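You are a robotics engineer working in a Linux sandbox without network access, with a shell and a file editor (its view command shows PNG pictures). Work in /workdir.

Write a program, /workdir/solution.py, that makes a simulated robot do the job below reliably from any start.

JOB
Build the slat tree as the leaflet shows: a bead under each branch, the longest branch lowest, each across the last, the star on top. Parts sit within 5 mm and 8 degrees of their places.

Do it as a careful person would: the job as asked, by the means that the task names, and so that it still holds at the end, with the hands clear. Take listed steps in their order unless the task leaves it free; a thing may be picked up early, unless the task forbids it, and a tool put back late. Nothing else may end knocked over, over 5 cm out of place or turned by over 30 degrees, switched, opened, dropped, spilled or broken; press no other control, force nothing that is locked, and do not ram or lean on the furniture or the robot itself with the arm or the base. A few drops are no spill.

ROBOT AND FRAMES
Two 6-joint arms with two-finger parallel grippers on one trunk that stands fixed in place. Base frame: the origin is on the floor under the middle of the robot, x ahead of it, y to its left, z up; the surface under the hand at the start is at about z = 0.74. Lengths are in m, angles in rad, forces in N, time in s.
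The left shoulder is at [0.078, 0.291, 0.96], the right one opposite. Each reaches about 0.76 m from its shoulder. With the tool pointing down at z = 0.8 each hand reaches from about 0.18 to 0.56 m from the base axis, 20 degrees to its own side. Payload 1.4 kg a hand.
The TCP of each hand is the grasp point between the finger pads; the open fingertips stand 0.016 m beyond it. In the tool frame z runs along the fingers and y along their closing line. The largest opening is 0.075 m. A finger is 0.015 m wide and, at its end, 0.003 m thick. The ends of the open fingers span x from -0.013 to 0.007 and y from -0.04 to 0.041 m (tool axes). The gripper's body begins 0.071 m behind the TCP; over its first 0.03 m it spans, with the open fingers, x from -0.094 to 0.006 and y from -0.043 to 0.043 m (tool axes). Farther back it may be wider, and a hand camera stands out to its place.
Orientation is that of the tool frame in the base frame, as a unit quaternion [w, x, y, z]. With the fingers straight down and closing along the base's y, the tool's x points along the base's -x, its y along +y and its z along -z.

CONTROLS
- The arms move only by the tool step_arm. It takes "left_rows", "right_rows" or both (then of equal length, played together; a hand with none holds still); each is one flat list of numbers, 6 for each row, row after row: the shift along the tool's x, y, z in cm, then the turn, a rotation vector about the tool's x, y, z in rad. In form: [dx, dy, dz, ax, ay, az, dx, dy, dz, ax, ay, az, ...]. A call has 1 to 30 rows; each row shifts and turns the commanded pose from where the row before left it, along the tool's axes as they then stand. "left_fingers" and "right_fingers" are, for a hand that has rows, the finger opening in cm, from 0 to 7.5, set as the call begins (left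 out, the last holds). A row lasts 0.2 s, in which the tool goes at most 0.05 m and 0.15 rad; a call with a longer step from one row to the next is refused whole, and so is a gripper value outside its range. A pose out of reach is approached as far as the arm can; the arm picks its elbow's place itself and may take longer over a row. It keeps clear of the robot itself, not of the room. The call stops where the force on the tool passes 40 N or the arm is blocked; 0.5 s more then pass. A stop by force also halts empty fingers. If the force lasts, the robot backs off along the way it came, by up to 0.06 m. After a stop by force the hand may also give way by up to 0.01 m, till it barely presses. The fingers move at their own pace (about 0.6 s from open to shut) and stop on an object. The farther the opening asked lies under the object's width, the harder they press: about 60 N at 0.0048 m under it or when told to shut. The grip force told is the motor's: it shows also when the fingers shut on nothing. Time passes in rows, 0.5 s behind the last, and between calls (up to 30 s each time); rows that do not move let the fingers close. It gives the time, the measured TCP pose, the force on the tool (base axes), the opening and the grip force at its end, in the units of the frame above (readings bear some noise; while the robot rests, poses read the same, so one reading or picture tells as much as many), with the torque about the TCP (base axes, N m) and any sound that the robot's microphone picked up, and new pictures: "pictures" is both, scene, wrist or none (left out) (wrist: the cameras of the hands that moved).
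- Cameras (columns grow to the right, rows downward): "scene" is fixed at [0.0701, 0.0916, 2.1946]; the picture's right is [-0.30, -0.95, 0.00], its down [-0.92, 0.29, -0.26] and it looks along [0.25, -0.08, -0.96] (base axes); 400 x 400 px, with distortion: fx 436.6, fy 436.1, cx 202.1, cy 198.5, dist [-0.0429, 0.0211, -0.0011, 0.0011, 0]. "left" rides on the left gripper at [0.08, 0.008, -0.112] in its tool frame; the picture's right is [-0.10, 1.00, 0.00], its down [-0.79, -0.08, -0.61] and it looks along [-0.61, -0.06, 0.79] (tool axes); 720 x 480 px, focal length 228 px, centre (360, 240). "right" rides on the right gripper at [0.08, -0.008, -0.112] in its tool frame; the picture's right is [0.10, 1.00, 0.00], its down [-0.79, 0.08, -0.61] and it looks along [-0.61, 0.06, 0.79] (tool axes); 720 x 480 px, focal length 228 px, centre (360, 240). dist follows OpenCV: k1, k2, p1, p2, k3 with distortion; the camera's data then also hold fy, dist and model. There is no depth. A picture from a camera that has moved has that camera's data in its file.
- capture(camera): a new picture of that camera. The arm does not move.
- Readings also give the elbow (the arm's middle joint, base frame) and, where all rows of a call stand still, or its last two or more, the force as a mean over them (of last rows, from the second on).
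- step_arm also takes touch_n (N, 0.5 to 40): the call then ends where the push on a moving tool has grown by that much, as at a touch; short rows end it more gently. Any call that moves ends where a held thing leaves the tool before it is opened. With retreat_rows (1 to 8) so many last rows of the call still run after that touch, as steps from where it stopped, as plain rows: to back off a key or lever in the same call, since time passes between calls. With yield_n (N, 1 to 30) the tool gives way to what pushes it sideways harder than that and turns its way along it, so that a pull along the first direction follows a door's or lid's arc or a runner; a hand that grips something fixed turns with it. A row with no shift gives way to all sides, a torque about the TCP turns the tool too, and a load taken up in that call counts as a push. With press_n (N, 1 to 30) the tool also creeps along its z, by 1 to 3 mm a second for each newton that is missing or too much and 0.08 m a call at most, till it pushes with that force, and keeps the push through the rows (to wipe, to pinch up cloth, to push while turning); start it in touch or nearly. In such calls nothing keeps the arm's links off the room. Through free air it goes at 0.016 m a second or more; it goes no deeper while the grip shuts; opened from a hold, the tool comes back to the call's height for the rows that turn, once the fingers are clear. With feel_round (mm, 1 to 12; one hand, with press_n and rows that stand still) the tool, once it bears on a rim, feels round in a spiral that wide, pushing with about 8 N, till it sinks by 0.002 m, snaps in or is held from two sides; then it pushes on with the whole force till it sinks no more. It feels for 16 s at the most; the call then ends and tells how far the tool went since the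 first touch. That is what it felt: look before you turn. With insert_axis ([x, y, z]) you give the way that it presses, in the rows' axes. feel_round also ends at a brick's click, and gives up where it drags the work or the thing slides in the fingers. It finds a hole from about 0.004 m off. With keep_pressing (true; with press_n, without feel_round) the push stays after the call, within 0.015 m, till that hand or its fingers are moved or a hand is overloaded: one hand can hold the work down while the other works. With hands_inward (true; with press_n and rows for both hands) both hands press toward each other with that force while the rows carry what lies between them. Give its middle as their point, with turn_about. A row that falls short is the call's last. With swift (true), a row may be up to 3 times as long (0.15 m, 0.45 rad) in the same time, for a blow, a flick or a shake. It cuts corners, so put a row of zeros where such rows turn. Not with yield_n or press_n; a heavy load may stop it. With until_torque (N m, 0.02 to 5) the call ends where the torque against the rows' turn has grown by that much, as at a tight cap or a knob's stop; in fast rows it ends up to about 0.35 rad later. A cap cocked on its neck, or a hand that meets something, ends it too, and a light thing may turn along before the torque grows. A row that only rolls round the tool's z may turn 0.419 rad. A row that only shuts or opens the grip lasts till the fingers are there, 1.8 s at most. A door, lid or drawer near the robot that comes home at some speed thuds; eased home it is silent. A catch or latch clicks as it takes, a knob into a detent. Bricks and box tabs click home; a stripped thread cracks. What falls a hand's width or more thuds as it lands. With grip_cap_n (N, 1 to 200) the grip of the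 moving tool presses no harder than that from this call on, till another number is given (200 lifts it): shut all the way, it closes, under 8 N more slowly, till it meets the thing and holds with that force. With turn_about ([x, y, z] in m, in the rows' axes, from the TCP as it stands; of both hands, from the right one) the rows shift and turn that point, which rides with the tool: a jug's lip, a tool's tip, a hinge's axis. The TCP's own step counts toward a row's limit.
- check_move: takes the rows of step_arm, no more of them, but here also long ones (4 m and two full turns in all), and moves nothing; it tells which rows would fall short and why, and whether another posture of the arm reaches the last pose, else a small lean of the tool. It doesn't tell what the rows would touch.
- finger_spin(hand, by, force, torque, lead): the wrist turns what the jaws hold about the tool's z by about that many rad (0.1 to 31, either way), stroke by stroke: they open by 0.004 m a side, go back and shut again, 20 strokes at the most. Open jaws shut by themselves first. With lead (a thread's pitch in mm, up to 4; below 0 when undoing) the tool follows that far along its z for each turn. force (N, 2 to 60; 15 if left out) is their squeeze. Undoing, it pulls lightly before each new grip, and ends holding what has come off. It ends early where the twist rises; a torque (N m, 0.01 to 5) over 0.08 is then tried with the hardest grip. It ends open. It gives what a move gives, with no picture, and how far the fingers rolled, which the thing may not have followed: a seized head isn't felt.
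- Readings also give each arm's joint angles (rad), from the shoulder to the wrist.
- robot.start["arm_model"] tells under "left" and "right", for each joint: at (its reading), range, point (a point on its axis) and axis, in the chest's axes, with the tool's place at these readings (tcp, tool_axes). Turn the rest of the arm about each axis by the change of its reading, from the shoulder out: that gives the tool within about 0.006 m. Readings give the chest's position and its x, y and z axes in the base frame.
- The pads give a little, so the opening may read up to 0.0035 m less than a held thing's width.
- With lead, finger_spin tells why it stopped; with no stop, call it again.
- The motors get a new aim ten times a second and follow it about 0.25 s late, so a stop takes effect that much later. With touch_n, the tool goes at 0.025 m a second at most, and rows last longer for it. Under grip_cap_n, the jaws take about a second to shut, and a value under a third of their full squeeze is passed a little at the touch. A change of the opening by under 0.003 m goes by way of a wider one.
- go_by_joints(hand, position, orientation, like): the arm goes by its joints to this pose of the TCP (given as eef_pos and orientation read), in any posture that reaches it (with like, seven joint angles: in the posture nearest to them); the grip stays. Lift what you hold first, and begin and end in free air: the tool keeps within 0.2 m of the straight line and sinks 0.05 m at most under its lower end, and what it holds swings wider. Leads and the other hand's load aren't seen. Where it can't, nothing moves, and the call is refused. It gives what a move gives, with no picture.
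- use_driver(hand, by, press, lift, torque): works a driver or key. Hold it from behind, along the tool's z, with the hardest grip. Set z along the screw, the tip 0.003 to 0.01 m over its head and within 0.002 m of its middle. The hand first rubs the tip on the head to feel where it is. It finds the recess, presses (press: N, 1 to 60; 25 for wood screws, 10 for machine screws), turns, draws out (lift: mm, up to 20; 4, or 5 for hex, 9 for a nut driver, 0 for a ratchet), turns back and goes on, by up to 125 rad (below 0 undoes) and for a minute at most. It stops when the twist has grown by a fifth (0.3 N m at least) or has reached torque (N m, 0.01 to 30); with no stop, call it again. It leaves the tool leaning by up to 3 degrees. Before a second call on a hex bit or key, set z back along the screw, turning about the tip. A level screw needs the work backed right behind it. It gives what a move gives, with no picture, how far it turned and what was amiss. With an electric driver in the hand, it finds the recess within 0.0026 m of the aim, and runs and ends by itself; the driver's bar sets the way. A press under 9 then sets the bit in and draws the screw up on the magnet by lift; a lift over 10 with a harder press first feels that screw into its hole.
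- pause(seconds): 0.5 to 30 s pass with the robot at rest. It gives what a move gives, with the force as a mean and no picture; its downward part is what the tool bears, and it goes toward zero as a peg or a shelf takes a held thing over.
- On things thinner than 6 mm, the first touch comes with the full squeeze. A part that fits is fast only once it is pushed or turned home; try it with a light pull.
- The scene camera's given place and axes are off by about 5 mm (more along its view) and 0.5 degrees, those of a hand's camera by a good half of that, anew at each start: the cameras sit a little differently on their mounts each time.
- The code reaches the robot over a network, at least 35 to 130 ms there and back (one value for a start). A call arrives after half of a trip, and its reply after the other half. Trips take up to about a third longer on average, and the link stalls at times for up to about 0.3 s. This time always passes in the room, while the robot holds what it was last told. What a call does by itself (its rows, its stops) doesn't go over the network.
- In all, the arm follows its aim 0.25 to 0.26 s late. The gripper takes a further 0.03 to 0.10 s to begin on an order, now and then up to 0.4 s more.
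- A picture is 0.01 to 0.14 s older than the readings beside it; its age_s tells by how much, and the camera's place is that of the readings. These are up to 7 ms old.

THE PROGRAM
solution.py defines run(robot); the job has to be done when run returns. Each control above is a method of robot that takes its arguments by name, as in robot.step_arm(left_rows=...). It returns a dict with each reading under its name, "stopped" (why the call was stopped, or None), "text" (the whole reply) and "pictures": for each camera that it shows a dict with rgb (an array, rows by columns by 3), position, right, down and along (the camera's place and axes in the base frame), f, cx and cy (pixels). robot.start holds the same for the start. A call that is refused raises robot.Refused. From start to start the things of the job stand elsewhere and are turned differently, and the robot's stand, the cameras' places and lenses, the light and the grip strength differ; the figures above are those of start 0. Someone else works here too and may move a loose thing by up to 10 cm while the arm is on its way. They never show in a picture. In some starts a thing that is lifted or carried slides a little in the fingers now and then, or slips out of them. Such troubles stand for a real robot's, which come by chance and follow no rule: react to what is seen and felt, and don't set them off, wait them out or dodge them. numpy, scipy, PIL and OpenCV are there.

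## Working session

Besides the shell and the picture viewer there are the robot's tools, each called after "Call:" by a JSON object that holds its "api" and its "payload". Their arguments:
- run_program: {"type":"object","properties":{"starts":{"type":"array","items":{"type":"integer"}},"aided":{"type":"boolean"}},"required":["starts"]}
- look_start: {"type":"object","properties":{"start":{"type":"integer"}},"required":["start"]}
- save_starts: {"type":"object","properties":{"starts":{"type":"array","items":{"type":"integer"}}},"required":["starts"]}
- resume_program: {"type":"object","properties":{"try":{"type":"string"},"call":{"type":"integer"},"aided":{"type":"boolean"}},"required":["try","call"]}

Start 0 reads:
t: 0.0
left_eef_pos: [0.2917, 0.1644, 1.005]
left_orientation: [0.003, 0.004, 1.0, -0.003]
left_contact_force: [-1.1, 0.6, 0.1]
left_moment: [-0.02, 0.0, -0.04]
left_gripper_width: 0.0749
left_grip_force: 0.1
left_joint angles: [0.457, 0.131, 0.0, 1.585, 1.419, 1.569, 0.449]
left_elbow: [0.1088, 0.277, 1.2222]
right_eef_pos: [0.2805, -0.4254, 0.9956]
right_orientation: [-0.006, 0.005, 1.0, -0.002]
right_contact_force: [0.2, -0.3, 0.1]
right_moment: [0.0, 0.02, 0.01]
right_gripper_width: 0.0751
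right_grip_force: 0.0
right_joint angles: [-0.44, 0.089, 0.0, 1.672, 1.389, 1.58, -0.429]
right_elbow: [0.0996, -0.3176, 1.2235]
chest position: [0.0002, -0.0, 0.9599]
chest axes: [[1.0, 0.0, 0.0], [0.0, 1.0, 0.0], [0.0, 0.0, 1.0]]
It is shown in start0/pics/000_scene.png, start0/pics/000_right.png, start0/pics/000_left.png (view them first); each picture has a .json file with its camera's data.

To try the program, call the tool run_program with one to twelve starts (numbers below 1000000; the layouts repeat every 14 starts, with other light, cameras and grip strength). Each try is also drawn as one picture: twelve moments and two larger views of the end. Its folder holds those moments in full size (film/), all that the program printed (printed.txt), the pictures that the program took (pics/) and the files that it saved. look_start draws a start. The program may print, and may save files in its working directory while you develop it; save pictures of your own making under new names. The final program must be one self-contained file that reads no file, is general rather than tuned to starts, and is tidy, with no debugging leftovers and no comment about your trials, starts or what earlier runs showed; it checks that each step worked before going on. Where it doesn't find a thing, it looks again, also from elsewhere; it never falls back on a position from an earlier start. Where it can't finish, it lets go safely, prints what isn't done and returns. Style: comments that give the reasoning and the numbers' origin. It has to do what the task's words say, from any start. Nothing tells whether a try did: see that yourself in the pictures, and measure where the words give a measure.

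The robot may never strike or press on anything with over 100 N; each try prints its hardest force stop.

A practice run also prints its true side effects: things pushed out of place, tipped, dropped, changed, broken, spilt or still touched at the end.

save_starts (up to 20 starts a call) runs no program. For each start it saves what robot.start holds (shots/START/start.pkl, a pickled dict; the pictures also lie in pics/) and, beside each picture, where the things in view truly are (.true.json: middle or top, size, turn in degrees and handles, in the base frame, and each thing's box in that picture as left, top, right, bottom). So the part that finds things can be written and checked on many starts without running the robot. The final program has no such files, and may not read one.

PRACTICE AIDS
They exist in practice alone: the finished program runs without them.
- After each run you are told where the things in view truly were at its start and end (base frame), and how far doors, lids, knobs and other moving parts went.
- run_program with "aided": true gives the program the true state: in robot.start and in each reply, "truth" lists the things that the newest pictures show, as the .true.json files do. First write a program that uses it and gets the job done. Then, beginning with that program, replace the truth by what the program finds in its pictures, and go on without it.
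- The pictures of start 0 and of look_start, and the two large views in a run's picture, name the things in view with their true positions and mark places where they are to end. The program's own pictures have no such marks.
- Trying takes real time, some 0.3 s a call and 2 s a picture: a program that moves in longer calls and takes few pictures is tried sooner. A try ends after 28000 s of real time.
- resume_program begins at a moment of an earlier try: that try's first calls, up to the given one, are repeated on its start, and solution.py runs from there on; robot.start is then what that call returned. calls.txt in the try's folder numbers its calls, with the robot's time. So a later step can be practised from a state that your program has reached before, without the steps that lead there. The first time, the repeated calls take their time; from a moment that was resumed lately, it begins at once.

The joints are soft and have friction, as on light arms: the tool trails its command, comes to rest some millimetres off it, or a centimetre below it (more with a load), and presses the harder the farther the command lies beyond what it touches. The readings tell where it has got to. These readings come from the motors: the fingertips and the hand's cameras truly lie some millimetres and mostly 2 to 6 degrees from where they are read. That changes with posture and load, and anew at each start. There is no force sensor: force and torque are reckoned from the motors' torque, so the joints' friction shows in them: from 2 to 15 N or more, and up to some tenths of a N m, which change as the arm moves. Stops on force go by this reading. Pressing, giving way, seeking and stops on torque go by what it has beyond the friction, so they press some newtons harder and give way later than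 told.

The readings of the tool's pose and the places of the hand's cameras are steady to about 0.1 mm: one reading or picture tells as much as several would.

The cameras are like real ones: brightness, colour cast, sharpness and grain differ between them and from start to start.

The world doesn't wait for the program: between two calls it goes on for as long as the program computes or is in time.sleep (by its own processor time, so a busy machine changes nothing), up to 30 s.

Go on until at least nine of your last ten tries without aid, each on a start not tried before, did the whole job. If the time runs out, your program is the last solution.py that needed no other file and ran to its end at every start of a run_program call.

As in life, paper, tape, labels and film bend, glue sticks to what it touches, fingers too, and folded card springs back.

```bash
cd /workdir; ls -laR . | head -50; for f in start0/pics/*.json; do echo $f; cat $f; echo; done; nproc; free -g; python3 -V
```

```text
.:
total 16
drwxr-xr-x  4 agent agent 4096 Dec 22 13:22 .
drwxr-xr-x 22 root  root  4096 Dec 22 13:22 ..
drwxr-xr-x  2 agent agent 4096 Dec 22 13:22 pics
drwxr-xr-x  3 agent agent 4096 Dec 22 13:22 start0

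./pics:
total 8
drwxr-xr-x 2 agent agent 4096 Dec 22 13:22 .
drwxr-xr-x 4 agent agent 4096 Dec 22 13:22 ..

./start0:
total 12
drwxr-xr-x 3 agent agent 4096 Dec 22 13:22 .
drwxr-xr-x 4 agent agent 4096 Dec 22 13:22 ..
drwxr-xr-x 2 agent agent 4096 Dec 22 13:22 pics

./start0/pics:
total 1096
drwxr-xr-x 2 agent agent   4096 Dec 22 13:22 .
drwxr-xr-x 3 agent agent   4096 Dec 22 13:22 ..
-rw-r--r-- 1 agent agent    200 Jan  1  1970 000_left.json
-rw-r--r-- 1 agent agent 451506 Jan  1  1970 000_left.png
-rw-r--r-- 1 agent agent    199 Jan  1  1970 000_right.json
-rw-r--r-- 1 agent agent 424693 Jan  1  1970 000_right.png
-rw-r--r-- 1 agent agent    278 Jan  1  1970 000_scene.json
-rw-r--r-- 1 agent agent 220937 Jan  1  1970 000_scene.png
start0/pics/000_left.json
{"position": [0.2117, 0.1748, 1.1169], "right": [0.1064, 0.9943, -0.0047], "down": [0.7833, -0.0809, 0.6164], "along": [0.6125, -0.0693, -0.7874], "f": 227.7, "cx": 360.0, "cy": 240.0, "age_s": 0.087}
start0/pics/000_right.json
{"position": [0.202, -0.4323, 1.1089], "right": [-0.0859, 0.9963, -0.0024], "down": [0.7952, 0.0701, 0.6023], "along": [0.6002, 0.0499, -0.7983], "f": 227.7, "cx": 360.0, "cy": 240.0, "age_s": 0.093}
start0/pics/000_scene.json
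{"position": [0.0701, 0.0916, 2.1946], "right": [-0.2993, -0.9542, 0.0], "down": [-0.9207, 0.2888, -0.2625], "along": [0.2505, -0.0786, -0.9649], "f": 436.6, "cx": 202.1, "cy": 198.5, "fy": 436.1, "dist": [-0.0429, 0.0211, -0.0011, 0.0011, 0], "model": "radial", "age_s": 0.079}
2
               total        used        free      shared  buff/cache   available
Mem:               3           0           3           0           0           3
Swap:              0           0           0
Python 3.13.15
```

View /workdir/start0/pics/000_scene.png

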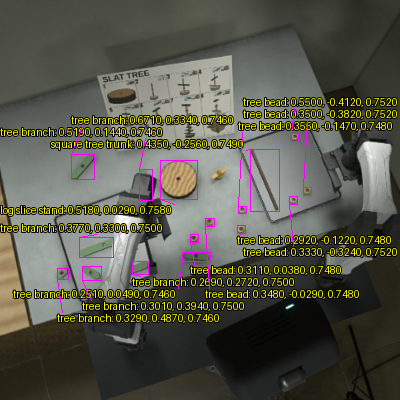

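View /workdir/start0/pics/000_right.png

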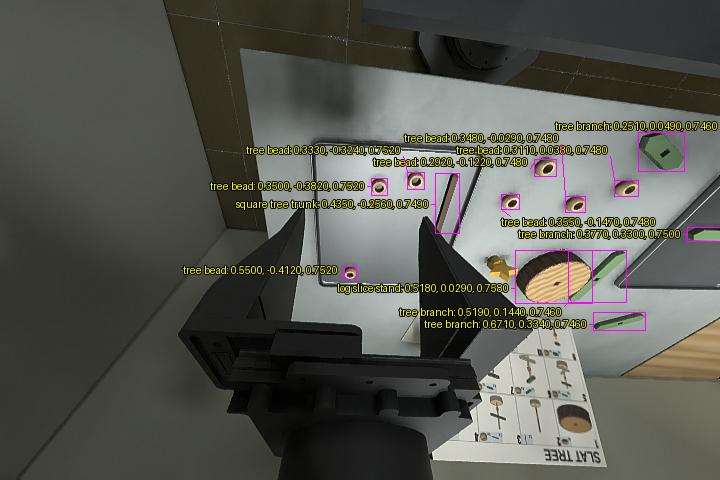

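View /workdir/start0/pics/000_left.png

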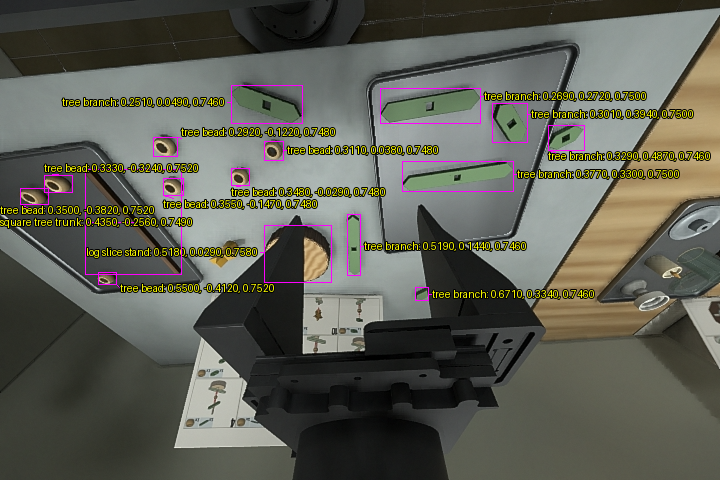

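Call:
{"api": "save_starts", "payload": {"starts": [0,1,2,3,4,5,6,7,8,9,10,11,12,13]}}

```text
shots/0: start.pkl, pics/000_scene.true.json, pics/000_right.true.json, pics/000_left.true.json
shots/1: start.pkl, pics/000_scene.true.json, pics/000_right.true.json, pics/000_left.true.json
shots/2: start.pkl, pics/000_scene.true.json, pics/000_right.true.json, pics/000_left.true.json
shots/3: start.pkl, pics/000_scene.true.json, pics/000_right.true.json, pics/000_left.true.json
shots/4: start.pkl, pics/000_scene.true.json, pics/000_right.true.json, pics/000_left.true.json
shots/5: start.pkl, pics/000_scene.true.json, pics/000_right.true.json, pics/000_left.true.json
shots/6: start.pkl, pics/000_scene.true.json, pics/000_right.true.json, pics/000_left.true.json
shots/7: start.pkl, pics/000_scene.true.json, pics/000_right.true.json, pics/000_left.true.json
shots/8: start.pkl, pics/000_scene.true.json, pics/000_right.true.json, pics/000_left.true.json
shots/9: start.pkl, pics/000_scene.true.json, pics/000_right.true.json, pics/000_left.true.json
shots/10: start.pkl, pics/000_scene.true.json, pics/000_right.true.json, pics/000_left.true.json
shots/11: start.pkl, pics/000_scene.true.json, pics/000_right.true.json, pics/000_left.true.json
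shots/12: start.pkl, pics/000_scene.true.json, pics/000_right.true.json, pics/000_left.true.json
shots/13: start.pkl, pics/000_scene.true.json, pics/000_right.true.json, pics/000_left.true.json
```

```bash
cd /workdir; ls -R shots | head -40; cat shots/0/pics/*scene.true.json; pip list 2>/dev/null
```

```text
shots:
0
1
10
11
12
13
2
3
4
5
6
7
8
9

shots/0:
pics
start.pkl

shots/0/pics:
000_left.json
000_left.png
000_left.true.json
000_right.json
000_right.png
000_right.true.json
000_scene.json
000_scene.png
000_scene.true.json

shots/1:
pics
start.pkl

shots/1/pics:
000_left.json
000_left.png
000_left.true.json
000_right.json
{"time_s": 0.0, "things": [{"name": "log slice stand", "centre": [0.518, 0.029, 0.758], "size": [0.124, 0.124, 0.036], "yaw": -176.0, "tilt": 0, "foot_top_z": [0.74, 0.776], "box": [160, 160, 197, 199]}, {"name": "square tree trunk", "centre": [0.435, -0.256, 0.749], "size": [0.01, 0.01, 0.237], "yaw": -87.0, "tilt": 90, "foot_top_z": [0.744, 0.754], "box": [250, 149, 279, 211]}, {"name": "tree bead", "centre": [0.292, -0.122, 0.748], "size": [0.027, 0.027, 0.016], "yaw": 94.0, "tilt": 0, "foot_top_z": [0.74, 0.756], "box": [237, 225, 245, 233]}, {"name": "tree branch", "centre": [0.377, 0.33, 0.75], "size": [0.18, 0.024, 0.012], "yaw": -86.0, "tilt": 0, "foot_top_z": [0.744, 0.756], "box": [79, 237, 113, 257]}, {"name": "tree bead", "centre": [0.311, 0.038, 0.748], "size": [0.027, 0.027, 0.016], "yaw": 173.0, "tilt": 0, "foot_top_z": [0.74, 0.756], "box": [190, 234, 198, 242]}, {"name": "tree branch", "centre": [0.519, 0.144, 0.746], "size": [0.158, 0.024, 0.012], "yaw": 177.0, "tilt": 0, "foot_top_z": [0.74, 0.752], "box": [139, 169, 152, 200]}, {"name": "tree bead", "centre": [0.333, -0.324, 0.752], "size": [0.027, 0.027, 0.016], "yaw": -24.0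, "tilt": 0, "foot_top_z": [0.744, 0.76], "box": [289, 196, 297, 204]}, {"name": "tree branch", "centre": [0.269, 0.272, 0.75], "size": [0.136, 0.024, 0.012], "yaw": -86.0, "tilt": 0, "foot_top_z": [0.744, 0.756], "box": [132, 261, 148, 274]}, {"name": "tree bead", "centre": [0.348, -0.029, 0.748], "size": [0.027, 0.027, 0.016], "yaw": -113.0, "tilt": 0, "foot_top_z": [0.74, 0.756], "box": [205, 218, 214, 226]}, {"name": "tree branch", "centre": [0.671, 0.334, 0.746], "size": [0.114, 0.024, 0.012], "yaw": -55.0, "tilt": 0, "foot_top_z": [0.74, 0.752], "box": [71, 154, 94, 179]}, {"name": "tree bead", "centre": [0.355, -0.147, 0.748], "size": [0.027, 0.027, 0.016], "yaw": -111.0, "tilt": 0, "foot_top_z": [0.74, 0.756], "box": [238, 206, 246, 213]}, {"name": "tree branch", "centre": [0.251, 0.049, 0.746], "size": [0.092, 0.024, 0.012], "yaw": -113.0, "tilt": 0, "foot_top_z": [0.74, 0.752], "box": [182, 252, 210, 261]}, {"name": "tree bead", "centre": [0.35, -0.382, 0.752], "size": [0.027, 0.027, 0.016], "yaw": 177.0, "tilt": 0, "foot_top_z": [0.744, 0.76], "box": [303, 187, 311, 195]}, {"name": "tree branch", "centre": [0.301, 0.394, 0.75], "size": [0.07, 0.024, 0.012], "yaw": 43.0, "tilt": 0, "foot_top_z": [0.744, 0.756], "box": [82, 266, 101, 280]}, {"name": "tree bead", "centre": [0.55, -0.412, 0.752], "size": [0.027, 0.027, 0.016], "yaw": -91.0, "tilt": 0, "foot_top_z": [0.744, 0.76], "box": [291, 133, 298, 141]}, {"name": "tree branch", "centre": [0.329, 0.487, 0.746], "size": [0.048, 0.024, 0.012], "yaw": -63.0, "tilt": 0, "foot_top_z": [0.74, 0.752], "box": [57, 268, 68, 279]}]}
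```

```bash
cd /workdir; cat > sum.py <<'E'
import json,pickle,numpy as np
for s in range(14):
    d={}
    for c in ['scene','left','right']:
        for t in json.load(open(f'shots/{s}/pics/000_{c}.true.json'))['things']:
            d[(t['name'],tuple(t['centre']))]=t
    st=pickle.load(open(f'shots/{s}/start.pkl','rb'))
    print('== start',s, st['left_eef_pos'],st['right_eef_pos'],st['chest position'],st['pictures']['scene']['position'],st['pictures']['scene']['f'],st['pictures']['left']['f'])
    for k,t in sorted(d.items(),key=lambda kv:(kv[0][0],-kv[1]['size'][0])):
        print('  ',t['name'],t['centre'],t['size'],t['yaw'],t['tilt'],{a:b for a,b in t.items() if a not in('name','centre','size','yaw','tilt','box','foot_top_z')})
print(st.keys()); print(st['text']); print(st['arm_model'])
E
python3 sum.py; python3 -c "
import numpy,scipy,cv2,PIL;print(numpy.__version__,scipy.__version__,cv2.__version__)"; python3 -c "import matplotlib"; python3 -c "import mujoco"
```

```text
== start 0 [0.2917, 0.1644, 1.005] [0.2805, -0.4254, 0.9956] [0.0002, -0.0, 0.9599] [0.0701 0.0916 2.1946] 436.6 227.7
   log slice stand [0.518, 0.029, 0.758] [0.124, 0.124, 0.036] -176.0 0 {}
   square tree trunk [0.435, -0.256, 0.749] [0.01, 0.01, 0.237] -87.0 90 {}
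   tree bead [0.292, -0.122, 0.748] [0.027, 0.027, 0.016] 94.0 0 {}
   tree bead [0.311, 0.038, 0.748] [0.027, 0.027, 0.016] 173.0 0 {}
   tree bead [0.333, -0.324, 0.752] [0.027, 0.027, 0.016] -24.0 0 {}
   tree bead [0.348, -0.029, 0.748] [0.027, 0.027, 0.016] -113.0 0 {}
   tree bead [0.355, -0.147, 0.748] [0.027, 0.027, 0.016] -111.0 0 {}
   tree bead [0.35, -0.382, 0.752] [0.027, 0.027, 0.016] 177.0 0 {}
   tree bead [0.55, -0.412, 0.752] [0.027, 0.027, 0.016] -91.0 0 {}
   tree branch [0.377, 0.33, 0.75] [0.18, 0.024, 0.012] -86.0 0 {}
   tree branch [0.519, 0.144, 0.746] [0.158, 0.024, 0.012] 177.0 0 {}
   tree branch [0.269, 0.272, 0.75] [0.136, 0.024, 0.012] -86.0 0 {}
   tree branch [0.671, 0.334, 0.746] [0.114, 0.024, 0.012] -55.0 0 {}
   tree branch [0.251, 0.049, 0.746] [0.092, 0.024, 0.012] -113.0 0 {}
   tree branch [0.301, 0.394, 0.75] [0.07, 0.024, 0.012] 43.0 0 {}
   tree branch [0.329, 0.487, 0.746] [0.048, 0.024, 0.012] -63.0 0 {}
== start 1 [0.35, 0.1833, 0.9703] [0.3089, -0.1271, 0.9956] [0.0002, 0.0, 0.96] [ 0.1884 -0.865   1.1004] 437.8 227.7
   log slice stand [0.4, 0.018, 0.758] [0.124, 0.124, 0.036] -128.0 0 {}
   square tree trunk [0.463, -0.141, 0.749] [0.01, 0.01, 0.237] -90.0 90 {}
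   tree bead [0.274, -0.287, 0.748] [0.027, 0.027, 0.016] -49.0 0 {}
   tree bead [0.329, -0.307, 0.752] [0.027, 0.027, 0.016] -122.0 0 {}
   tree bead [0.545, -0.319, 0.752] [0.027, 0.027, 0.016] -92.0 0 {}
   tree bead [0.264, -0.034, 0.748] [0.027, 0.027, 0.016] -53.0 0 {}
   tree bead [0.559, -0.194, 0.752] [0.027, 0.027, 0.016] -110.0 0 {}
   tree bead [0.383, -0.187, 0.752] [0.027, 0.027, 0.016] 39.0 0 {}
   tree bead [0.408, -0.267, 0.752] [0.027, 0.027, 0.016] 58.0 0 {}
   tree branch [0.433, 0.183, 0.746] [0.18, 0.024, 0.012] -179.0 0 {}
   tree branch [0.708, 0.383, 0.746] [0.158, 0.024, 0.012] -63.0 0 {}
   tree branch [0.333, 0.335, 0.75] [0.136, 0.024, 0.012] -90.0 0 {}
   tree branch [0.542, 0.351, 0.75] [0.114, 0.024, 0.012] -80.0 0 {}
   tree branch [0.598, 0.17, 0.746] [0.092, 0.024, 0.012] 71.0 0 {}
   tree branch [0.456, 0.31, 0.75] [0.07, 0.024, 0.012] 123.0 0 {}
   tree branch [0.558, 0.057, 0.746] [0.048, 0.024, 0.012] -56.0 0 {}
== start 2 [0.3073, 0.1302, 0.9705] [0.261, -0.4567, 1.0189] [-0.0002, -0.0, 0.9601] [ 0.0094 -1.0481  1.1432] 394.2 227.7
   log slice stand [0.432, -0.081, 0.758] [0.124, 0.124, 0.036] -90.0 0 {}
   square tree trunk [0.345, -0.3, 0.749] [0.01, 0.01, 0.237] -90.0 90 {}
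   tree bead [0.241, -0.133, 0.748] [0.027, 0.027, 0.016] -87.0 0 {}
   tree bead [0.339, -0.486, 0.752] [0.027, 0.027, 0.016] 179.0 0 {}
   tree bead [0.191, -0.148, 0.748] [0.027, 0.027, 0.016] 115.0 0 {}
   tree bead [0.304, -0.621, 0.748] [0.027, 0.027, 0.016] 56.0 0 {}
   tree bead [0.158, -0.482, 0.748] [0.027, 0.027, 0.016] 158.0 0 {}
   tree bead [0.227, -0.218, 0.748] [0.027, 0.027, 0.016] 61.0 0 {}
   tree bead [0.299, -0.367, 0.752] [0.027, 0.027, 0.016] -1.0 0 {}
   tree branch [0.274, 0.243, 0.75] [0.18, 0.024, 0.012] 105.0 0 {}
   tree branch [0.457, 0.275, 0.75] [0.158, 0.024, 0.012] -90.0 0 {}
   tree branch [0.176, 0.201, 0.746] [0.136, 0.024, 0.012] -91.0 0 {}
   tree branch [0.401, 0.295, 0.75] [0.114, 0.024, 0.012] -90.0 0 {}
   tree branch [0.428, 0.15, 0.75] [0.092, 0.024, 0.012] 5.0 0 {}
   tree branch [0.223, 0.414, 0.746] [0.07, 0.024, 0.012] -145.0 0 {}
   tree branch [0.262, 0.019, 0.746] [0.048, 0.024, 0.012] -134.0 0 {}
== start 3 [0.3085, 0.2463, 1.0164] [0.2879, -0.4138, 0.9687] [-0.0001, -0.0001, 0.9599] [ 0.2194 -0.2428  1.7702] 371.6 227.7
   log slice stand [0.396, 0.017, 0.758] [0.124, 0.124, 0.036] 97.0 0 {}
   square tree trunk [0.493, -0.316, 0.749] [0.01, 0.01, 0.237] -86.0 90 {}
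   tree bead [0.511, 0.019, 0.748] [0.027, 0.027, 0.016] -87.0 0 {}
   tree bead [0.553, -0.189, 0.748] [0.027, 0.027, 0.016] 58.0 0 {}
   tree bead [0.332, -0.149, 0.748] [0.027, 0.027, 0.016] -31.0 0 {}
   tree bead [0.306, -0.092, 0.748] [0.027, 0.027, 0.016] 21.0 0 {}
   tree bead [0.551, -0.112, 0.748] [0.027, 0.027, 0.016] 139.0 0 {}
   tree bead [0.429, -0.099, 0.748] [0.027, 0.027, 0.016] 151.0 0 {}
   tree bead [0.264, -0.286, 0.748] [0.027, 0.027, 0.016] 47.0 0 {}
   tree branch [0.433, 0.302, 0.75] [0.18, 0.024, 0.012] -85.0 0 {}
   tree branch [0.541, 0.351, 0.75] [0.158, 0.024, 0.012] -85.0 0 {}
   tree branch [0.281, 0.035, 0.746] [0.136, 0.024, 0.012] -85.0 0 {}
   tree branch [0.483, 0.366, 0.75] [0.114, 0.024, 0.012] -85.0 0 {}
   tree branch [0.543, 0.226, 0.75] [0.092, 0.024, 0.012] -152.0 0 {}
   tree branch [0.351, 0.4, 0.75] [0.07, 0.024, 0.012] -158.0 0 {}
   tree branch [0.758, 0.25, 0.746] [0.048, 0.024, 0.012] 5.0 0 {}
== start 4 [0.3309, 0.2167, 0.9701] [0.2791, -0.4297, 0.9682] [-0.0001, -0.0, 0.9601] [ 0.0452 -0.2449  1.8802] 351.4 227.7
   log slice stand [0.44, -0.012, 0.758] [0.124, 0.124, 0.036] 144.0 0 {}
   square tree trunk [0.408, -0.308, 0.749] [0.01, 0.01, 0.237] -90.0 90 {}
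   tree bead [0.476, -0.142, 0.748] [0.027, 0.027, 0.016] -21.0 0 {}
   tree bead [0.252, -0.593, 0.748] [0.027, 0.027, 0.016] -157.0 0 {}
   tree bead [0.286, -0.153, 0.748] [0.027, 0.027, 0.016] -156.0 0 {}
   tree bead [0.568, -0.042, 0.748] [0.027, 0.027, 0.016] 45.0 0 {}
   tree bead [0.225, -0.236, 0.748] [0.027, 0.027, 0.016] -56.0 0 {}
   tree bead [0.454, -0.392, 0.752] [0.027, 0.027, 0.016] 0.0 0 {}
   tree bead [0.285, -0.048, 0.748] [0.027, 0.027, 0.016] -168.0 0 {}
   tree branch [0.653, 0.283, 0.746] [0.18, 0.024, 0.012] 100.0 0 {}
   tree branch [0.507, 0.275, 0.75] [0.158, 0.024, 0.012] -90.0 0 {}
   tree branch [0.291, 0.254, 0.75] [0.136, 0.024, 0.012] -84.0 0 {}
   tree branch [0.412, 0.296, 0.75] [0.114, 0.024, 0.012] -73.0 0 {}
   tree branch [0.451, 0.163, 0.75] [0.092, 0.024, 0.012] -90.0 0 {}
   tree branch [0.385, 0.166, 0.75] [0.07, 0.024, 0.012] 76.0 0 {}
   tree branch [0.357, 0.43, 0.746] [0.048, 0.024, 0.012] -51.0 0 {}
== start 5 [0.3044, 0.1395, 1.0208] [0.2733, -0.4457, 0.9964] [-0.0001, -0.0002, 0.96] [-0.0605  0.0376  2.1821] 390.1 227.7
   log slice stand [0.41, 0.001, 0.758] [0.124, 0.124, 0.036] -7.0 0 {}
   square tree trunk [0.494, -0.148, 0.749] [0.01, 0.01, 0.237] -90.0 90 {}
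   tree bead [0.685, 0.133, 0.748] [0.027, 0.027, 0.016] -42.0 0 {}
   tree bead [0.686, -0.335, 0.748] [0.027, 0.027, 0.016] 131.0 0 {}
   tree bead [0.418, -0.319, 0.752] [0.027, 0.027, 0.016] 104.0 0 {}
   tree bead [0.69, -0.009, 0.748] [0.027, 0.027, 0.016] -66.0 0 {}
   tree bead [0.627, -0.24, 0.752] [0.027, 0.027, 0.016] 131.0 0 {}
   tree bead [0.559, -0.29, 0.752] [0.027, 0.027, 0.016] -29.0 0 {}
   tree bead [0.606, 0.004, 0.748] [0.027, 0.027, 0.016] 51.0 0 {}
   tree branch [0.488, 0.354, 0.75] [0.18, 0.024, 0.012] -93.0 0 {}
   tree branch [0.748, 0.389, 0.746] [0.158, 0.024, 0.012] -67.0 0 {}
   tree branch [0.395, 0.366, 0.75] [0.136, 0.024, 0.012] -146.0 0 {}
   tree branch [0.608, 0.361, 0.75] [0.114, 0.024, 0.012] -78.0 0 {}
   tree branch [0.619, 0.07, 0.746] [0.092, 0.024, 0.012] -173.0 0 {}
   tree branch [0.424, 0.56, 0.746] [0.07, 0.024, 0.012] 126.0 0 {}
   tree branch [0.338, 0.155, 0.746] [0.048, 0.024, 0.012] 66.0 0 {}
== start 6 [0.3054, 0.1345, 0.9703] [0.3143, -0.1149, 0.9705] [0.0001, 0.0001, 0.96] [-0.0089 -0.2533  2.2298] 510.9 227.7
   log slice stand [0.483, -0.013, 0.758] [0.124, 0.124, 0.036] -167.0 0 {}
   square tree trunk [0.388, -0.218, 0.749] [0.01, 0.01, 0.237] -92.0 90 {}
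   tree bead [0.345, -0.345, 0.752] [0.027, 0.027, 0.016] -179.0 0 {}
   tree bead [0.27, -0.378, 0.752] [0.027, 0.027, 0.016] -85.0 0 {}
   tree bead [0.413, -0.339, 0.752] [0.027, 0.027, 0.016] -28.0 0 {}
   tree bead [0.313, -0.111, 0.748] [0.027, 0.027, 0.016] -44.0 0 {}
   tree bead [0.269, 0.041, 0.748] [0.027, 0.027, 0.016] -18.0 0 {}
   tree bead [0.601, -0.24, 0.748] [0.027, 0.027, 0.016] -33.0 0 {}
   tree bead [0.502, -0.435, 0.752] [0.027, 0.027, 0.016] 26.0 0 {}
   tree branch [0.391, 0.351, 0.75] [0.18, 0.024, 0.012] -86.0 0 {}
   tree branch [0.694, 0.408, 0.746] [0.158, 0.024, 0.012] -122.0 0 {}
   tree branch [0.282, 0.294, 0.75] [0.136, 0.024, 0.012] -86.0 0 {}
   tree branch [0.335, 0.304, 0.75] [0.114, 0.024, 0.012] -80.0 0 {}
   tree branch [0.334, 0.101, 0.746] [0.092, 0.024, 0.012] -79.0 0 {}
   tree branch [0.459, 0.266, 0.75] [0.07, 0.024, 0.012] 59.0 0 {}
   tree branch [0.25, 0.114, 0.746] [0.048, 0.024, 0.012] 7.0 0 {}
== start 7 [0.3142, 0.2419, 0.9698] [0.2839, -0.4245, 0.9676] [-0.0001, -0.0001, 0.9601] [ 0.2553 -0.2567  1.8833] 375.9 227.7
   log slice stand [0.355, 0.065, 0.758] [0.124, 0.124, 0.036] 12.0 0 {}
   square tree trunk [0.445, -0.25, 0.749] [0.01, 0.01, 0.237] -90.0 90 {}
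   tree bead [0.691, -0.275, 0.748] [0.027, 0.027, 0.016] -174.0 0 {}
   tree bead [0.301, -0.546, 0.748] [0.027, 0.027, 0.016] 84.0 0 {}
   tree bead [0.405, -0.132, 0.748] [0.027, 0.027, 0.016] 177.0 0 {}
   tree bead [0.597, -0.09, 0.748] [0.027, 0.027, 0.016] 176.0 0 {}
   tree bead [0.269, -0.425, 0.748] [0.027, 0.027, 0.016] 156.0 0 {}
   tree bead [0.266, -0.335, 0.748] [0.027, 0.027, 0.016] 35.0 0 {}
   tree bead [0.322, -0.115, 0.748] [0.027, 0.027, 0.016] 166.0 0 {}
   tree branch [0.397, 0.246, 0.75] [0.18, 0.024, 0.012] 47.0 0 {}
   tree branch [0.555, 0.259, 0.75] [0.158, 0.024, 0.012] 84.0 0 {}
   tree branch [0.536, 0.075, 0.746] [0.136, 0.024, 0.012] -110.0 0 {}
   tree branch [0.497, 0.364, 0.75] [0.114, 0.024, 0.012] -92.0 0 {}
   tree branch [0.493, 0.232, 0.75] [0.092, 0.024, 0.012] -92.0 0 {}
   tree branch [0.369, 0.372, 0.75] [0.07, 0.024, 0.012] -25.0 0 {}
   tree branch [0.75, 0.253, 0.746] [0.048, 0.024, 0.012] 26.0 0 {}
== start 8 [0.3462, 0.1913, 0.9701] [0.2721, -0.4458, 1.005] [-0.0001, 0.0001, 0.9599] [-0.0559  1.1767  1.6975] 457.1 227.7
   log slice stand [0.461, -0.004, 0.758] [0.124, 0.124, 0.036] -13.0 0 {}
   square tree trunk [0.495, -0.15, 0.749] [0.01, 0.01, 0.237] -90.0 90 {}
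   tree bead [0.346, -0.02, 0.748] [0.027, 0.027, 0.016] 2.0 0 {}
   tree bead [0.502, -0.41, 0.748] [0.027, 0.027, 0.016] -98.0 0 {}
   tree bead [0.35, -0.433, 0.748] [0.027, 0.027, 0.016] 77.0 0 {}
   tree bead [0.738, -0.226, 0.748] [0.027, 0.027, 0.016] 68.0 0 {}
   tree bead [0.482, -0.197, 0.752] [0.027, 0.027, 0.016] 57.0 0 {}
   tree bead [0.313, -0.17, 0.748] [0.027, 0.027, 0.016] 52.0 0 {}
   tree bead [0.599, -0.041, 0.748] [0.027, 0.027, 0.016] -106.0 0 {}
   tree branch [0.669, 0.055, 0.746] [0.18, 0.024, 0.012] 85.0 0 {}
   tree branch [0.607, 0.425, 0.75] [0.158, 0.024, 0.012] -90.0 0 {}
   tree branch [0.345, 0.137, 0.746] [0.136, 0.024, 0.012] -99.0 0 {}
   tree branch [0.581, 0.608, 0.746] [0.114, 0.024, 0.012] -12.0 0 {}
   tree branch [0.601, 0.201, 0.746] [0.092, 0.024, 0.012] -106.0 0 {}
   tree branch [0.318, 0.445, 0.746] [0.07, 0.024, 0.012] -74.0 0 {}
   tree branch [0.498, 0.195, 0.746] [0.048, 0.024, 0.012] 72.0 0 {}
== start 9 [0.3471, 0.1927, 0.9703] [0.3218, -0.0926, 0.9707] [0.0001, -0.0002, 0.9601] [ 0.042  -0.8113  1.5032] 328.6 227.7
   log slice stand [0.487, 0.0, 0.758] [0.124, 0.124, 0.036] 91.0 0 {}
   square tree trunk [0.415, -0.2, 0.749] [0.01, 0.01, 0.237] -90.0 90 {}
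   tree bead [0.378, -0.463, 0.748] [0.027, 0.027, 0.016] 25.0 0 {}
   tree bead [0.432, -0.116, 0.748] [0.027, 0.027, 0.016] 148.0 0 {}
   tree bead [0.707, -0.339, 0.748] [0.027, 0.027, 0.016] 6.0 0 {}
   tree bead [0.434, -0.469, 0.748] [0.027, 0.027, 0.016] 55.0 0 {}
   tree bead [0.214, -0.332, 0.748] [0.027, 0.027, 0.016] 113.0 0 {}
   tree bead [0.278, -0.488, 0.748] [0.027, 0.027, 0.016] 80.0 0 {}
   tree bead [0.358, -0.001, 0.748] [0.027, 0.027, 0.016] -126.0 0 {}
   tree branch [0.281, -0.039, 0.746] [0.18, 0.024, 0.012] 85.0 0 {}
   tree branch [0.323, 0.339, 0.75] [0.158, 0.024, 0.012] -92.0 0 {}
   tree branch [0.447, 0.392, 0.75] [0.136, 0.024, 0.012] -90.0 0 {}
   tree branch [0.435, 0.527, 0.746] [0.092, 0.024, 0.012] -4.0 0 {}
   tree branch [0.392, 0.116, 0.746] [0.07, 0.024, 0.012] 131.0 0 {}
   tree branch [0.382, 0.385, 0.75] [0.048, 0.024, 0.012] 155.0 0 {}
   tree top star [0.23, -0.245, 0.771] [0.055, 0.024, 0.062] 1.0 0 {}
== start 10 [0.3066, 0.1317, 1.0011] [0.3116, -0.1206, 0.9707] [-0.0001, 0.0, 0.9601] [ 0.2049 -0.2075  2.1948] 421.6 227.7
   log slice stand [0.44, 0.027, 0.758] [0.124, 0.124, 0.036] -2.0 0 {}
   square tree trunk [0.545, -0.2, 0.749] [0.01, 0.01, 0.237] -90.0 90 {}
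   tree bead [0.457, -0.083, 0.748] [0.027, 0.027, 0.016] 96.0 0 {}
   tree bead [0.515, -0.089, 0.748] [0.027, 0.027, 0.016] -15.0 0 {}
   tree bead [0.492, -0.291, 0.752] [0.027, 0.027, 0.016] 19.0 0 {}
   tree bead [0.601, -0.327, 0.752] [0.027, 0.027, 0.016] 179.0 0 {}
   tree bead [0.365, -0.271, 0.748] [0.027, 0.027, 0.016] -164.0 0 {}
   tree bead [0.502, -0.398, 0.752] [0.027, 0.027, 0.016] 167.0 0 {}
   tree bead [0.629, -0.278, 0.752] [0.027, 0.027, 0.016] 101.0 0 {}
   tree branch [0.56, 0.4, 0.75] [0.18, 0.024, 0.012] -89.0 0 {}
   tree branch [0.368, 0.356, 0.746] [0.158, 0.024, 0.012] -86.0 0 {}
   tree branch [0.462, 0.385, 0.75] [0.136, 0.024, 0.012] 51.0 0 {}
   tree branch [0.647, 0.465, 0.75] [0.114, 0.024, 0.012] 171.0 0 {}
   tree branch [0.655, 0.127, 0.746] [0.092, 0.024, 0.012] -61.0 0 {}
   tree branch [0.572, 0.167, 0.746] [0.07, 0.024, 0.012] -2.0 0 {}
   tree branch [0.455, 0.144, 0.746] [0.048, 0.024, 0.012] -177.0 0 {}
== start 11 [0.2715, 0.0438, 0.9702] [0.2971, -0.1527, 1.0285] [0.0001, -0.0001, 0.9602] [ 0.2072 -0.3581  1.9063] 347.4 227.7
   log slice stand [0.386, -0.182, 0.758] [0.124, 0.124, 0.036] 63.0 0 {}
   square tree trunk [0.395, -0.35, 0.749] [0.01, 0.01, 0.237] -90.0 90 {}
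   tree bead [0.264, -0.44, 0.752] [0.027, 0.027, 0.016] 178.0 0 {}
   tree bead [0.324, -0.623, 0.748] [0.027, 0.027, 0.016] -32.0 0 {}
   tree bead [0.554, -0.267, 0.748] [0.027, 0.027, 0.016] 92.0 0 {}
   tree bead [0.245, -0.181, 0.748] [0.027, 0.027, 0.016] -63.0 0 {}
   tree bead [0.218, -0.472, 0.748] [0.027, 0.027, 0.016] 120.0 0 {}
   tree bead [0.253, -0.253, 0.748] [0.027, 0.027, 0.016] 135.0 0 {}
   tree bead [0.512, -0.54, 0.752] [0.027, 0.027, 0.016] -163.0 0 {}
   tree branch [0.296, -0.031, 0.746] [0.18, 0.024, 0.012] -16.0 0 {}
   tree branch [0.507, 0.225, 0.75] [0.158, 0.024, 0.012] -90.0 0 {}
   tree branch [0.283, 0.135, 0.75] [0.136, 0.024, 0.012] -90.0 0 {}
   tree branch [0.617, 0.208, 0.746] [0.114, 0.024, 0.012] -41.0 0 {}
   tree branch [0.532, -0.106, 0.746] [0.092, 0.024, 0.012] 7.0 0 {}
   tree branch [0.335, 0.25, 0.75] [0.07, 0.024, 0.012] 18.0 0 {}
   tree branch [0.212, 0.255, 0.746] [0.048, 0.024, 0.012] 104.0 0 {}
== start 12 [0.3099, 0.126, 0.9935] [0.3085, -0.129, 0.9702] [-0.0001, 0.0, 0.96] [ 0.1094 -0.9903  1.1368] 391.9 227.7
   log slice stand [0.548, 0.033, 0.758] [0.124, 0.124, 0.036] -61.0 0 {}
   square tree trunk [0.517, -0.315, 0.749] [0.01, 0.01, 0.237] -83.0 90 {}
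   tree bead [0.605, -0.376, 0.752] [0.027, 0.027, 0.016] 1.0 0 {}
   tree bead [0.478, -0.178, 0.748] [0.027, 0.027, 0.016] -127.0 0 {}
   tree bead [0.391, -0.392, 0.752] [0.027, 0.027, 0.016] 174.0 0 {}
   tree bead [0.387, -0.103, 0.748] [0.027, 0.027, 0.016] 92.0 0 {}
   tree bead [0.496, -0.09, 0.748] [0.027, 0.027, 0.016] -27.0 0 {}
   tree bead [0.387, -0.18, 0.748] [0.027, 0.027, 0.016] 28.0 0 {}
   tree bead [0.669, -0.101, 0.748] [0.027, 0.027, 0.016] 13.0 0 {}
   tree branch [0.495, 0.285, 0.75] [0.18, 0.024, 0.012] -90.0 0 {}
   tree branch [0.607, 0.325, 0.75] [0.158, 0.024, 0.012] -90.0 0 {}
   tree branch [0.375, 0.268, 0.75] [0.136, 0.024, 0.012] -94.0 0 {}
   tree branch [0.388, 0.118, 0.746] [0.114, 0.024, 0.012] 157.0 0 {}
   tree branch [0.432, 0.008, 0.746] [0.092, 0.024, 0.012] -86.0 0 {}
   tree branch [0.379, 0.486, 0.746] [0.07, 0.024, 0.012] 144.0 0 {}
   tree branch [0.551, 0.22, 0.75] [0.048, 0.024, 0.012] 169.0 0 {}
== start 13 [0.3247, 0.2282, 0.9688] [0.2851, -0.4264, 1.0112] [-0.0001, -0.0001, 0.9599] [-0.1543  1.4916  1.7875] 510.9 227.7
   log slice stand [0.464, 0.013, 0.758] [0.124, 0.124, 0.036] -90.0 0 {}
   square tree trunk [0.445, -0.15, 0.749] [0.01, 0.01, 0.237] -90.0 90 {}
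   tree bead [0.557, -0.352, 0.752] [0.027, 0.027, 0.016] 67.0 0 {}
   tree bead [0.333, 0.003, 0.748] [0.027, 0.027, 0.016] 17.0 0 {}
   tree bead [0.282, 0.013, 0.748] [0.027, 0.027, 0.016] -101.0 0 {}
   tree bead [0.619, 0.022, 0.748] [0.027, 0.027, 0.016] -50.0 0 {}
   tree bead [0.397, -0.347, 0.752] [0.027, 0.027, 0.016] 44.0 0 {}
   tree bead [0.397, -0.435, 0.748] [0.027, 0.027, 0.016] -127.0 0 {}
   tree bead [0.541, -0.247, 0.752] [0.027, 0.027, 0.016] 125.0 0 {}
   tree branch [0.405, 0.418, 0.75] [0.18, 0.024, 0.012] 96.0 0 {}
   tree branch [0.551, 0.442, 0.75] [0.158, 0.024, 0.012] -90.0 0 {}
   tree branch [0.328, 0.35, 0.75] [0.136, 0.024, 0.012] -90.0 0 {}
   tree branch [0.359, 0.12, 0.746] [0.114, 0.024, 0.012] -2.0 0 {}
   tree branch [0.607, 0.104, 0.746] [0.092, 0.024, 0.012] 160.0 0 {}
   tree branch [0.391, 0.559, 0.746] [0.07, 0.024, 0.012] -154.0 0 {}
   tree branch [0.741, 0.381, 0.746] [0.048, 0.024, 0.012] 21.0 0 {}
dict_keys(['stopped', 'text', 't', 'left_eef_pos', 'left_orientation', 'left_contact_force', 'left_moment', 'left_gripper_width', 'left_grip_force', 'left_joint angles', 'left_elbow', 'right_eef_pos', 'right_orientation', 'right_contact_force', 'right_moment', 'right_gripper_width', 'right_grip_force', 'right_joint angles', 'right_elbow', 'chest position', 'chest axes', 'pictures', 'arm_model'])
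t: 0.0
left_eef_pos: [0.3247, 0.2282, 0.9688]
left_orientation: [0.004, 0.004, 1.0, 0.003]
left_contact_force: [0.0, -0.6, -0.3]
left_moment: [0.0, 0.01, -0.01]
left_gripper_width: 0.075
left_grip_force: 0.1
left_joint angles: [0.234, 0.166, 0.0, 1.689, 1.281, 1.578, 0.223]
left_elbow: [0.1248, 0.2863, 1.2179]
right_eef_pos: [0.2851, -0.4264, 1.0112]
right_orientation: [-0.001, 0.004, 1.0, -0.005]
right_contact_force: [1.6, -0.8, -0.8]
right_moment: [-0.01, 0.05, -0.03]
right_gripper_width: 0.075
right_grip_force: 0.0
right_joint angles: [-0.436, 0.101, 0.0, 1.595, 1.443, 1.58, -0.426]
right_elbow: [0.1052, -0.3197, 1.2227]
chest position: [-0.0001, -0.0001, 0.9599]
chest axes: [[1.0, 0.0, 0.0], [0.0, 1.0, 0.0], [0.0, 0.0, 1.0]]
{'left': {'at': [0.233, 0.16511, 0.0, 1.68913, 1.28072, 1.57725, 0.22393], 'range': [[-2.58309, 3.01942], [-1.53589, 2.05949], [0.0, 0.0], [0.03491, 3.05433], [-1.53589, 1.53589], [0.03491, 3.10669], [-2.05949, 2.05949]], 'point': [[0.06, 0.3, -0.0409], [0.0795, 0.2954, 0.0], [0.0795, 0.2954, 0.0], [0.1217, 0.2853, 0.2604], [0.3669, 0.2271, 0.2495], [0.4058, 0.2179, 0.1758], [0.3676, 0.2272, 0.1402]], 'axis': [[0.0, 0.0, -1.0], [0.231, 0.973, 0.0], [0.0, 0.0, 0.0], [0.231, 0.973, 0.0], [0.231, 0.973, 0.0], [0.9729, -0.2309, 0.0067], [-0.008, -0.0047, 1.0]], 'slides': [False, False, False, False, False, False, False], 'tcp': [0.3247, 0.2282, 0.0089], 'tool_axes': [[-0.9999, 0.0091, -0.008], [0.0091, 0.9999, 0.0048], [0.008, 0.0047, -1.0]]}, 'right': {'at': [-0.43598, 0.10123, 0.0, 1.59593, 1.44321, 1.5797, -0.42673], 'range': [[-2.58309, 3.01942], [-1.53589, 2.05949], [0.0, 0.0], [0.03491, 3.05433], [-1.53589, 1.53589], [0.03491, 3.10669], [-2.05949, 2.05949]], 'point': [[0.06, -0.3, -0.0409], [0.0781, -0.3084, 0.0], [0.0781, -0.3084, 0.0], [0.1023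, -0.3197, 0.2626], [0.3295, -0.4255, 0.2913], [0.3654, -0.4422, 0.2174], [0.3295, -0.4259, 0.182]], 'axis': [[0.0, 0.0, 1.0], [0.4223, 0.9065, 0.0], [0.0, 0.0, 0.0], [0.4223, 0.9065, 0.0], [0.4223, 0.9065, 0.0], [-0.9065, 0.4223, -0.0014], [-0.0025, -0.0086, -1.0]], 'slides': [False, False, False, False, False, False, False], 'tcp': [0.2851, -0.4266, 0.0511], 'tool_axes': [[-1.0, 0.0092, 0.0024], [0.0092, 0.9999, -0.0086], [-0.0025, -0.0086, -1.0]]}}
2.3.5 1.16.1 4.12.0Traceback (most recent call last):
  File "<string>", line 1, in <module>
    import matplotlib
ModuleNotFoundError: No module named 'matplotlib'
```

```bash
cd /workdir; cat > mont.py <<'E'
import pickle,numpy as np,cv2
ims=[pickle.load(open(f'shots/{s}/start.pkl','rb'))['pictures']['scene']['rgb'] for s in range(14)]
print([i.shape for i in ims])
ims+= [np.zeros_like(ims[0])]*2
m=np.vstack([np.hstack(ims[i*4:i*4+4]) for i in range(4)])
cv2.imwrite('m_scene.png',m[...,::-1])
E
python3 mont.py
```

```text
[(400, 400, 3), (400, 400, 3), (400, 400, 3), (400, 400, 3), (400, 400, 3), (400, 400, 3), (400, 400, 3), (400, 400, 3), (400, 400, 3), (400, 400, 3), (400, 400, 3), (400, 400, 3), (400, 400, 3), (400, 400, 3)]
```

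View /workdir/m_scene.png

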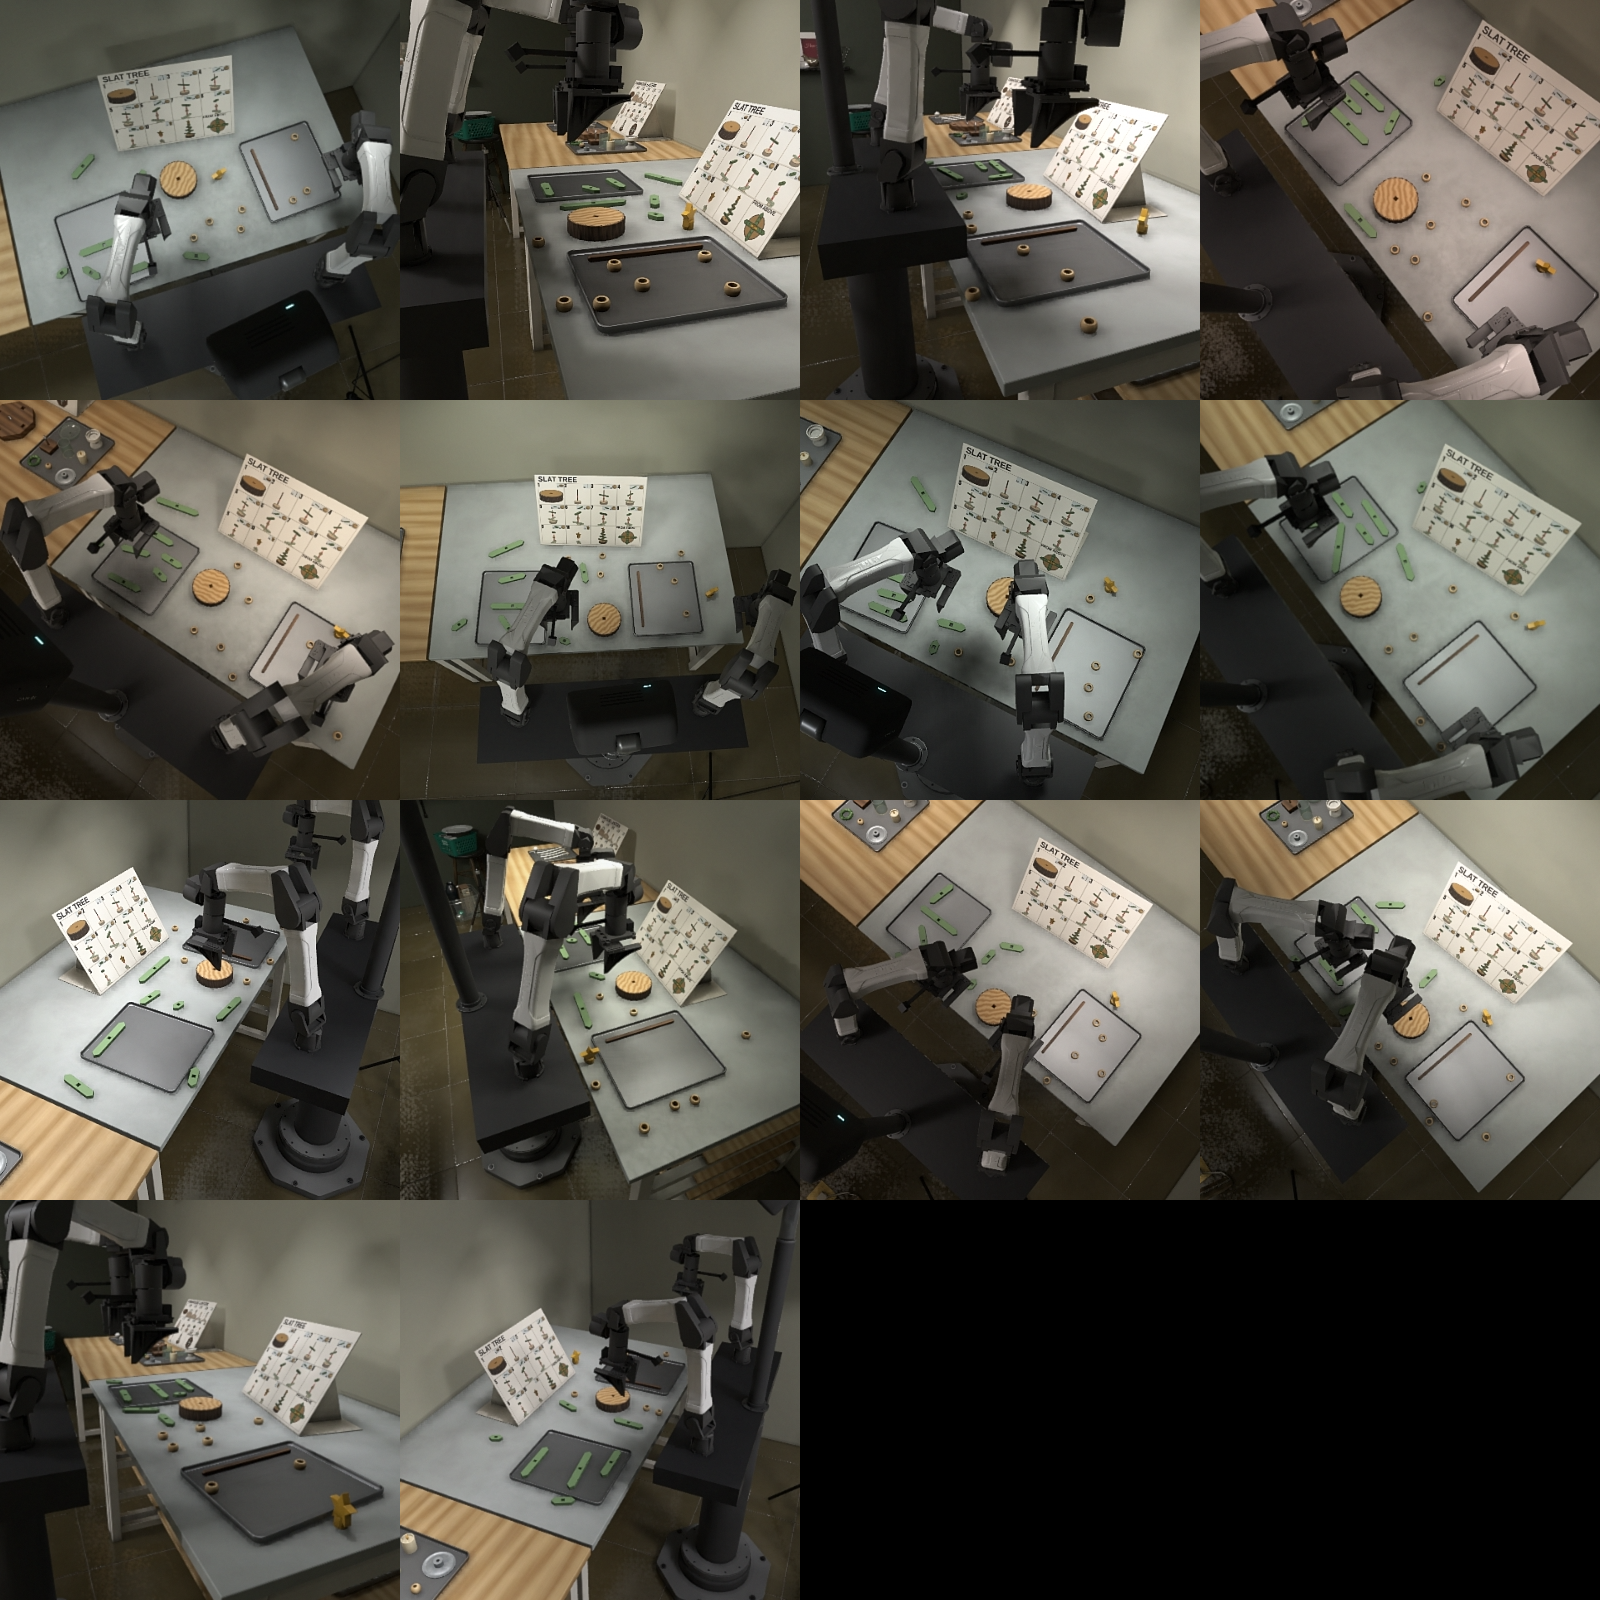

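```bash
cd /workdir; cat > pnp0.py <<'E'
import json,pickle,numpy as np
from scipy.spatial.transform import Rotation as Ro
from scipy.optimize import least_squares
np.set_printoptions(precision=1,suppress=True,linewidth=150)
for s in range(14):
    st=pickle.load(open(f'shots/{s}/start.pkl','rb'))
    for c in ['left','right']:
        p=st['pictures'][c]
        R=np.array([p['right'],p['down'],p['along']]).T; t=np.array(p['position'])
        P=[];U=[]
        for th in json.load(open(f'shots/{s}/pics/000_{c}.true.json'))['things']:
            if th['name'] in('tree bead','tree branch'):
                b=th['box'];P.append(th['centre']);U.append([(b[0]+b[2])/2,(b[1]+b[3])/2])
        if len(P)<6: continue
        P=np.array(P);U=np.array(U)
        tcp=np.array(st[c+'_eef_pos'])
        def res(x):
            dR=Ro.from_rotvec(x[:3]).as_matrix()
            Q=(P-(tcp+x[3:]+dR@(t-tcp)))@(dR@R)
            return (Q[:,:2]/Q[:,2:]*p['f']+[360,240]-U).ravel()
        r=least_squares(res,np.zeros(6),loss='soft_l1')
        r=least_squares(res,r.x,loss='cauchy')
        print(s,c,len(P),np.degrees(r.x[:3]),r.x[3:]*1000,np.median(abs(r.fun)).round(2))
E
python3 pnp0.py
```

```text
0 left 14 [ 1.5 -0.   1.7] [ 3.1  2.3 -5.4] 0.29Traceback (most recent call last):
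  File "/workdir/pnp0.py", line 13, in <module>
    b=th['box'];P.append(th['centre']);U.append([(b[0]+b[2])/2,(b[1]+b[3])/2])
      ~~^^^^^^^
KeyError: 'box'
```

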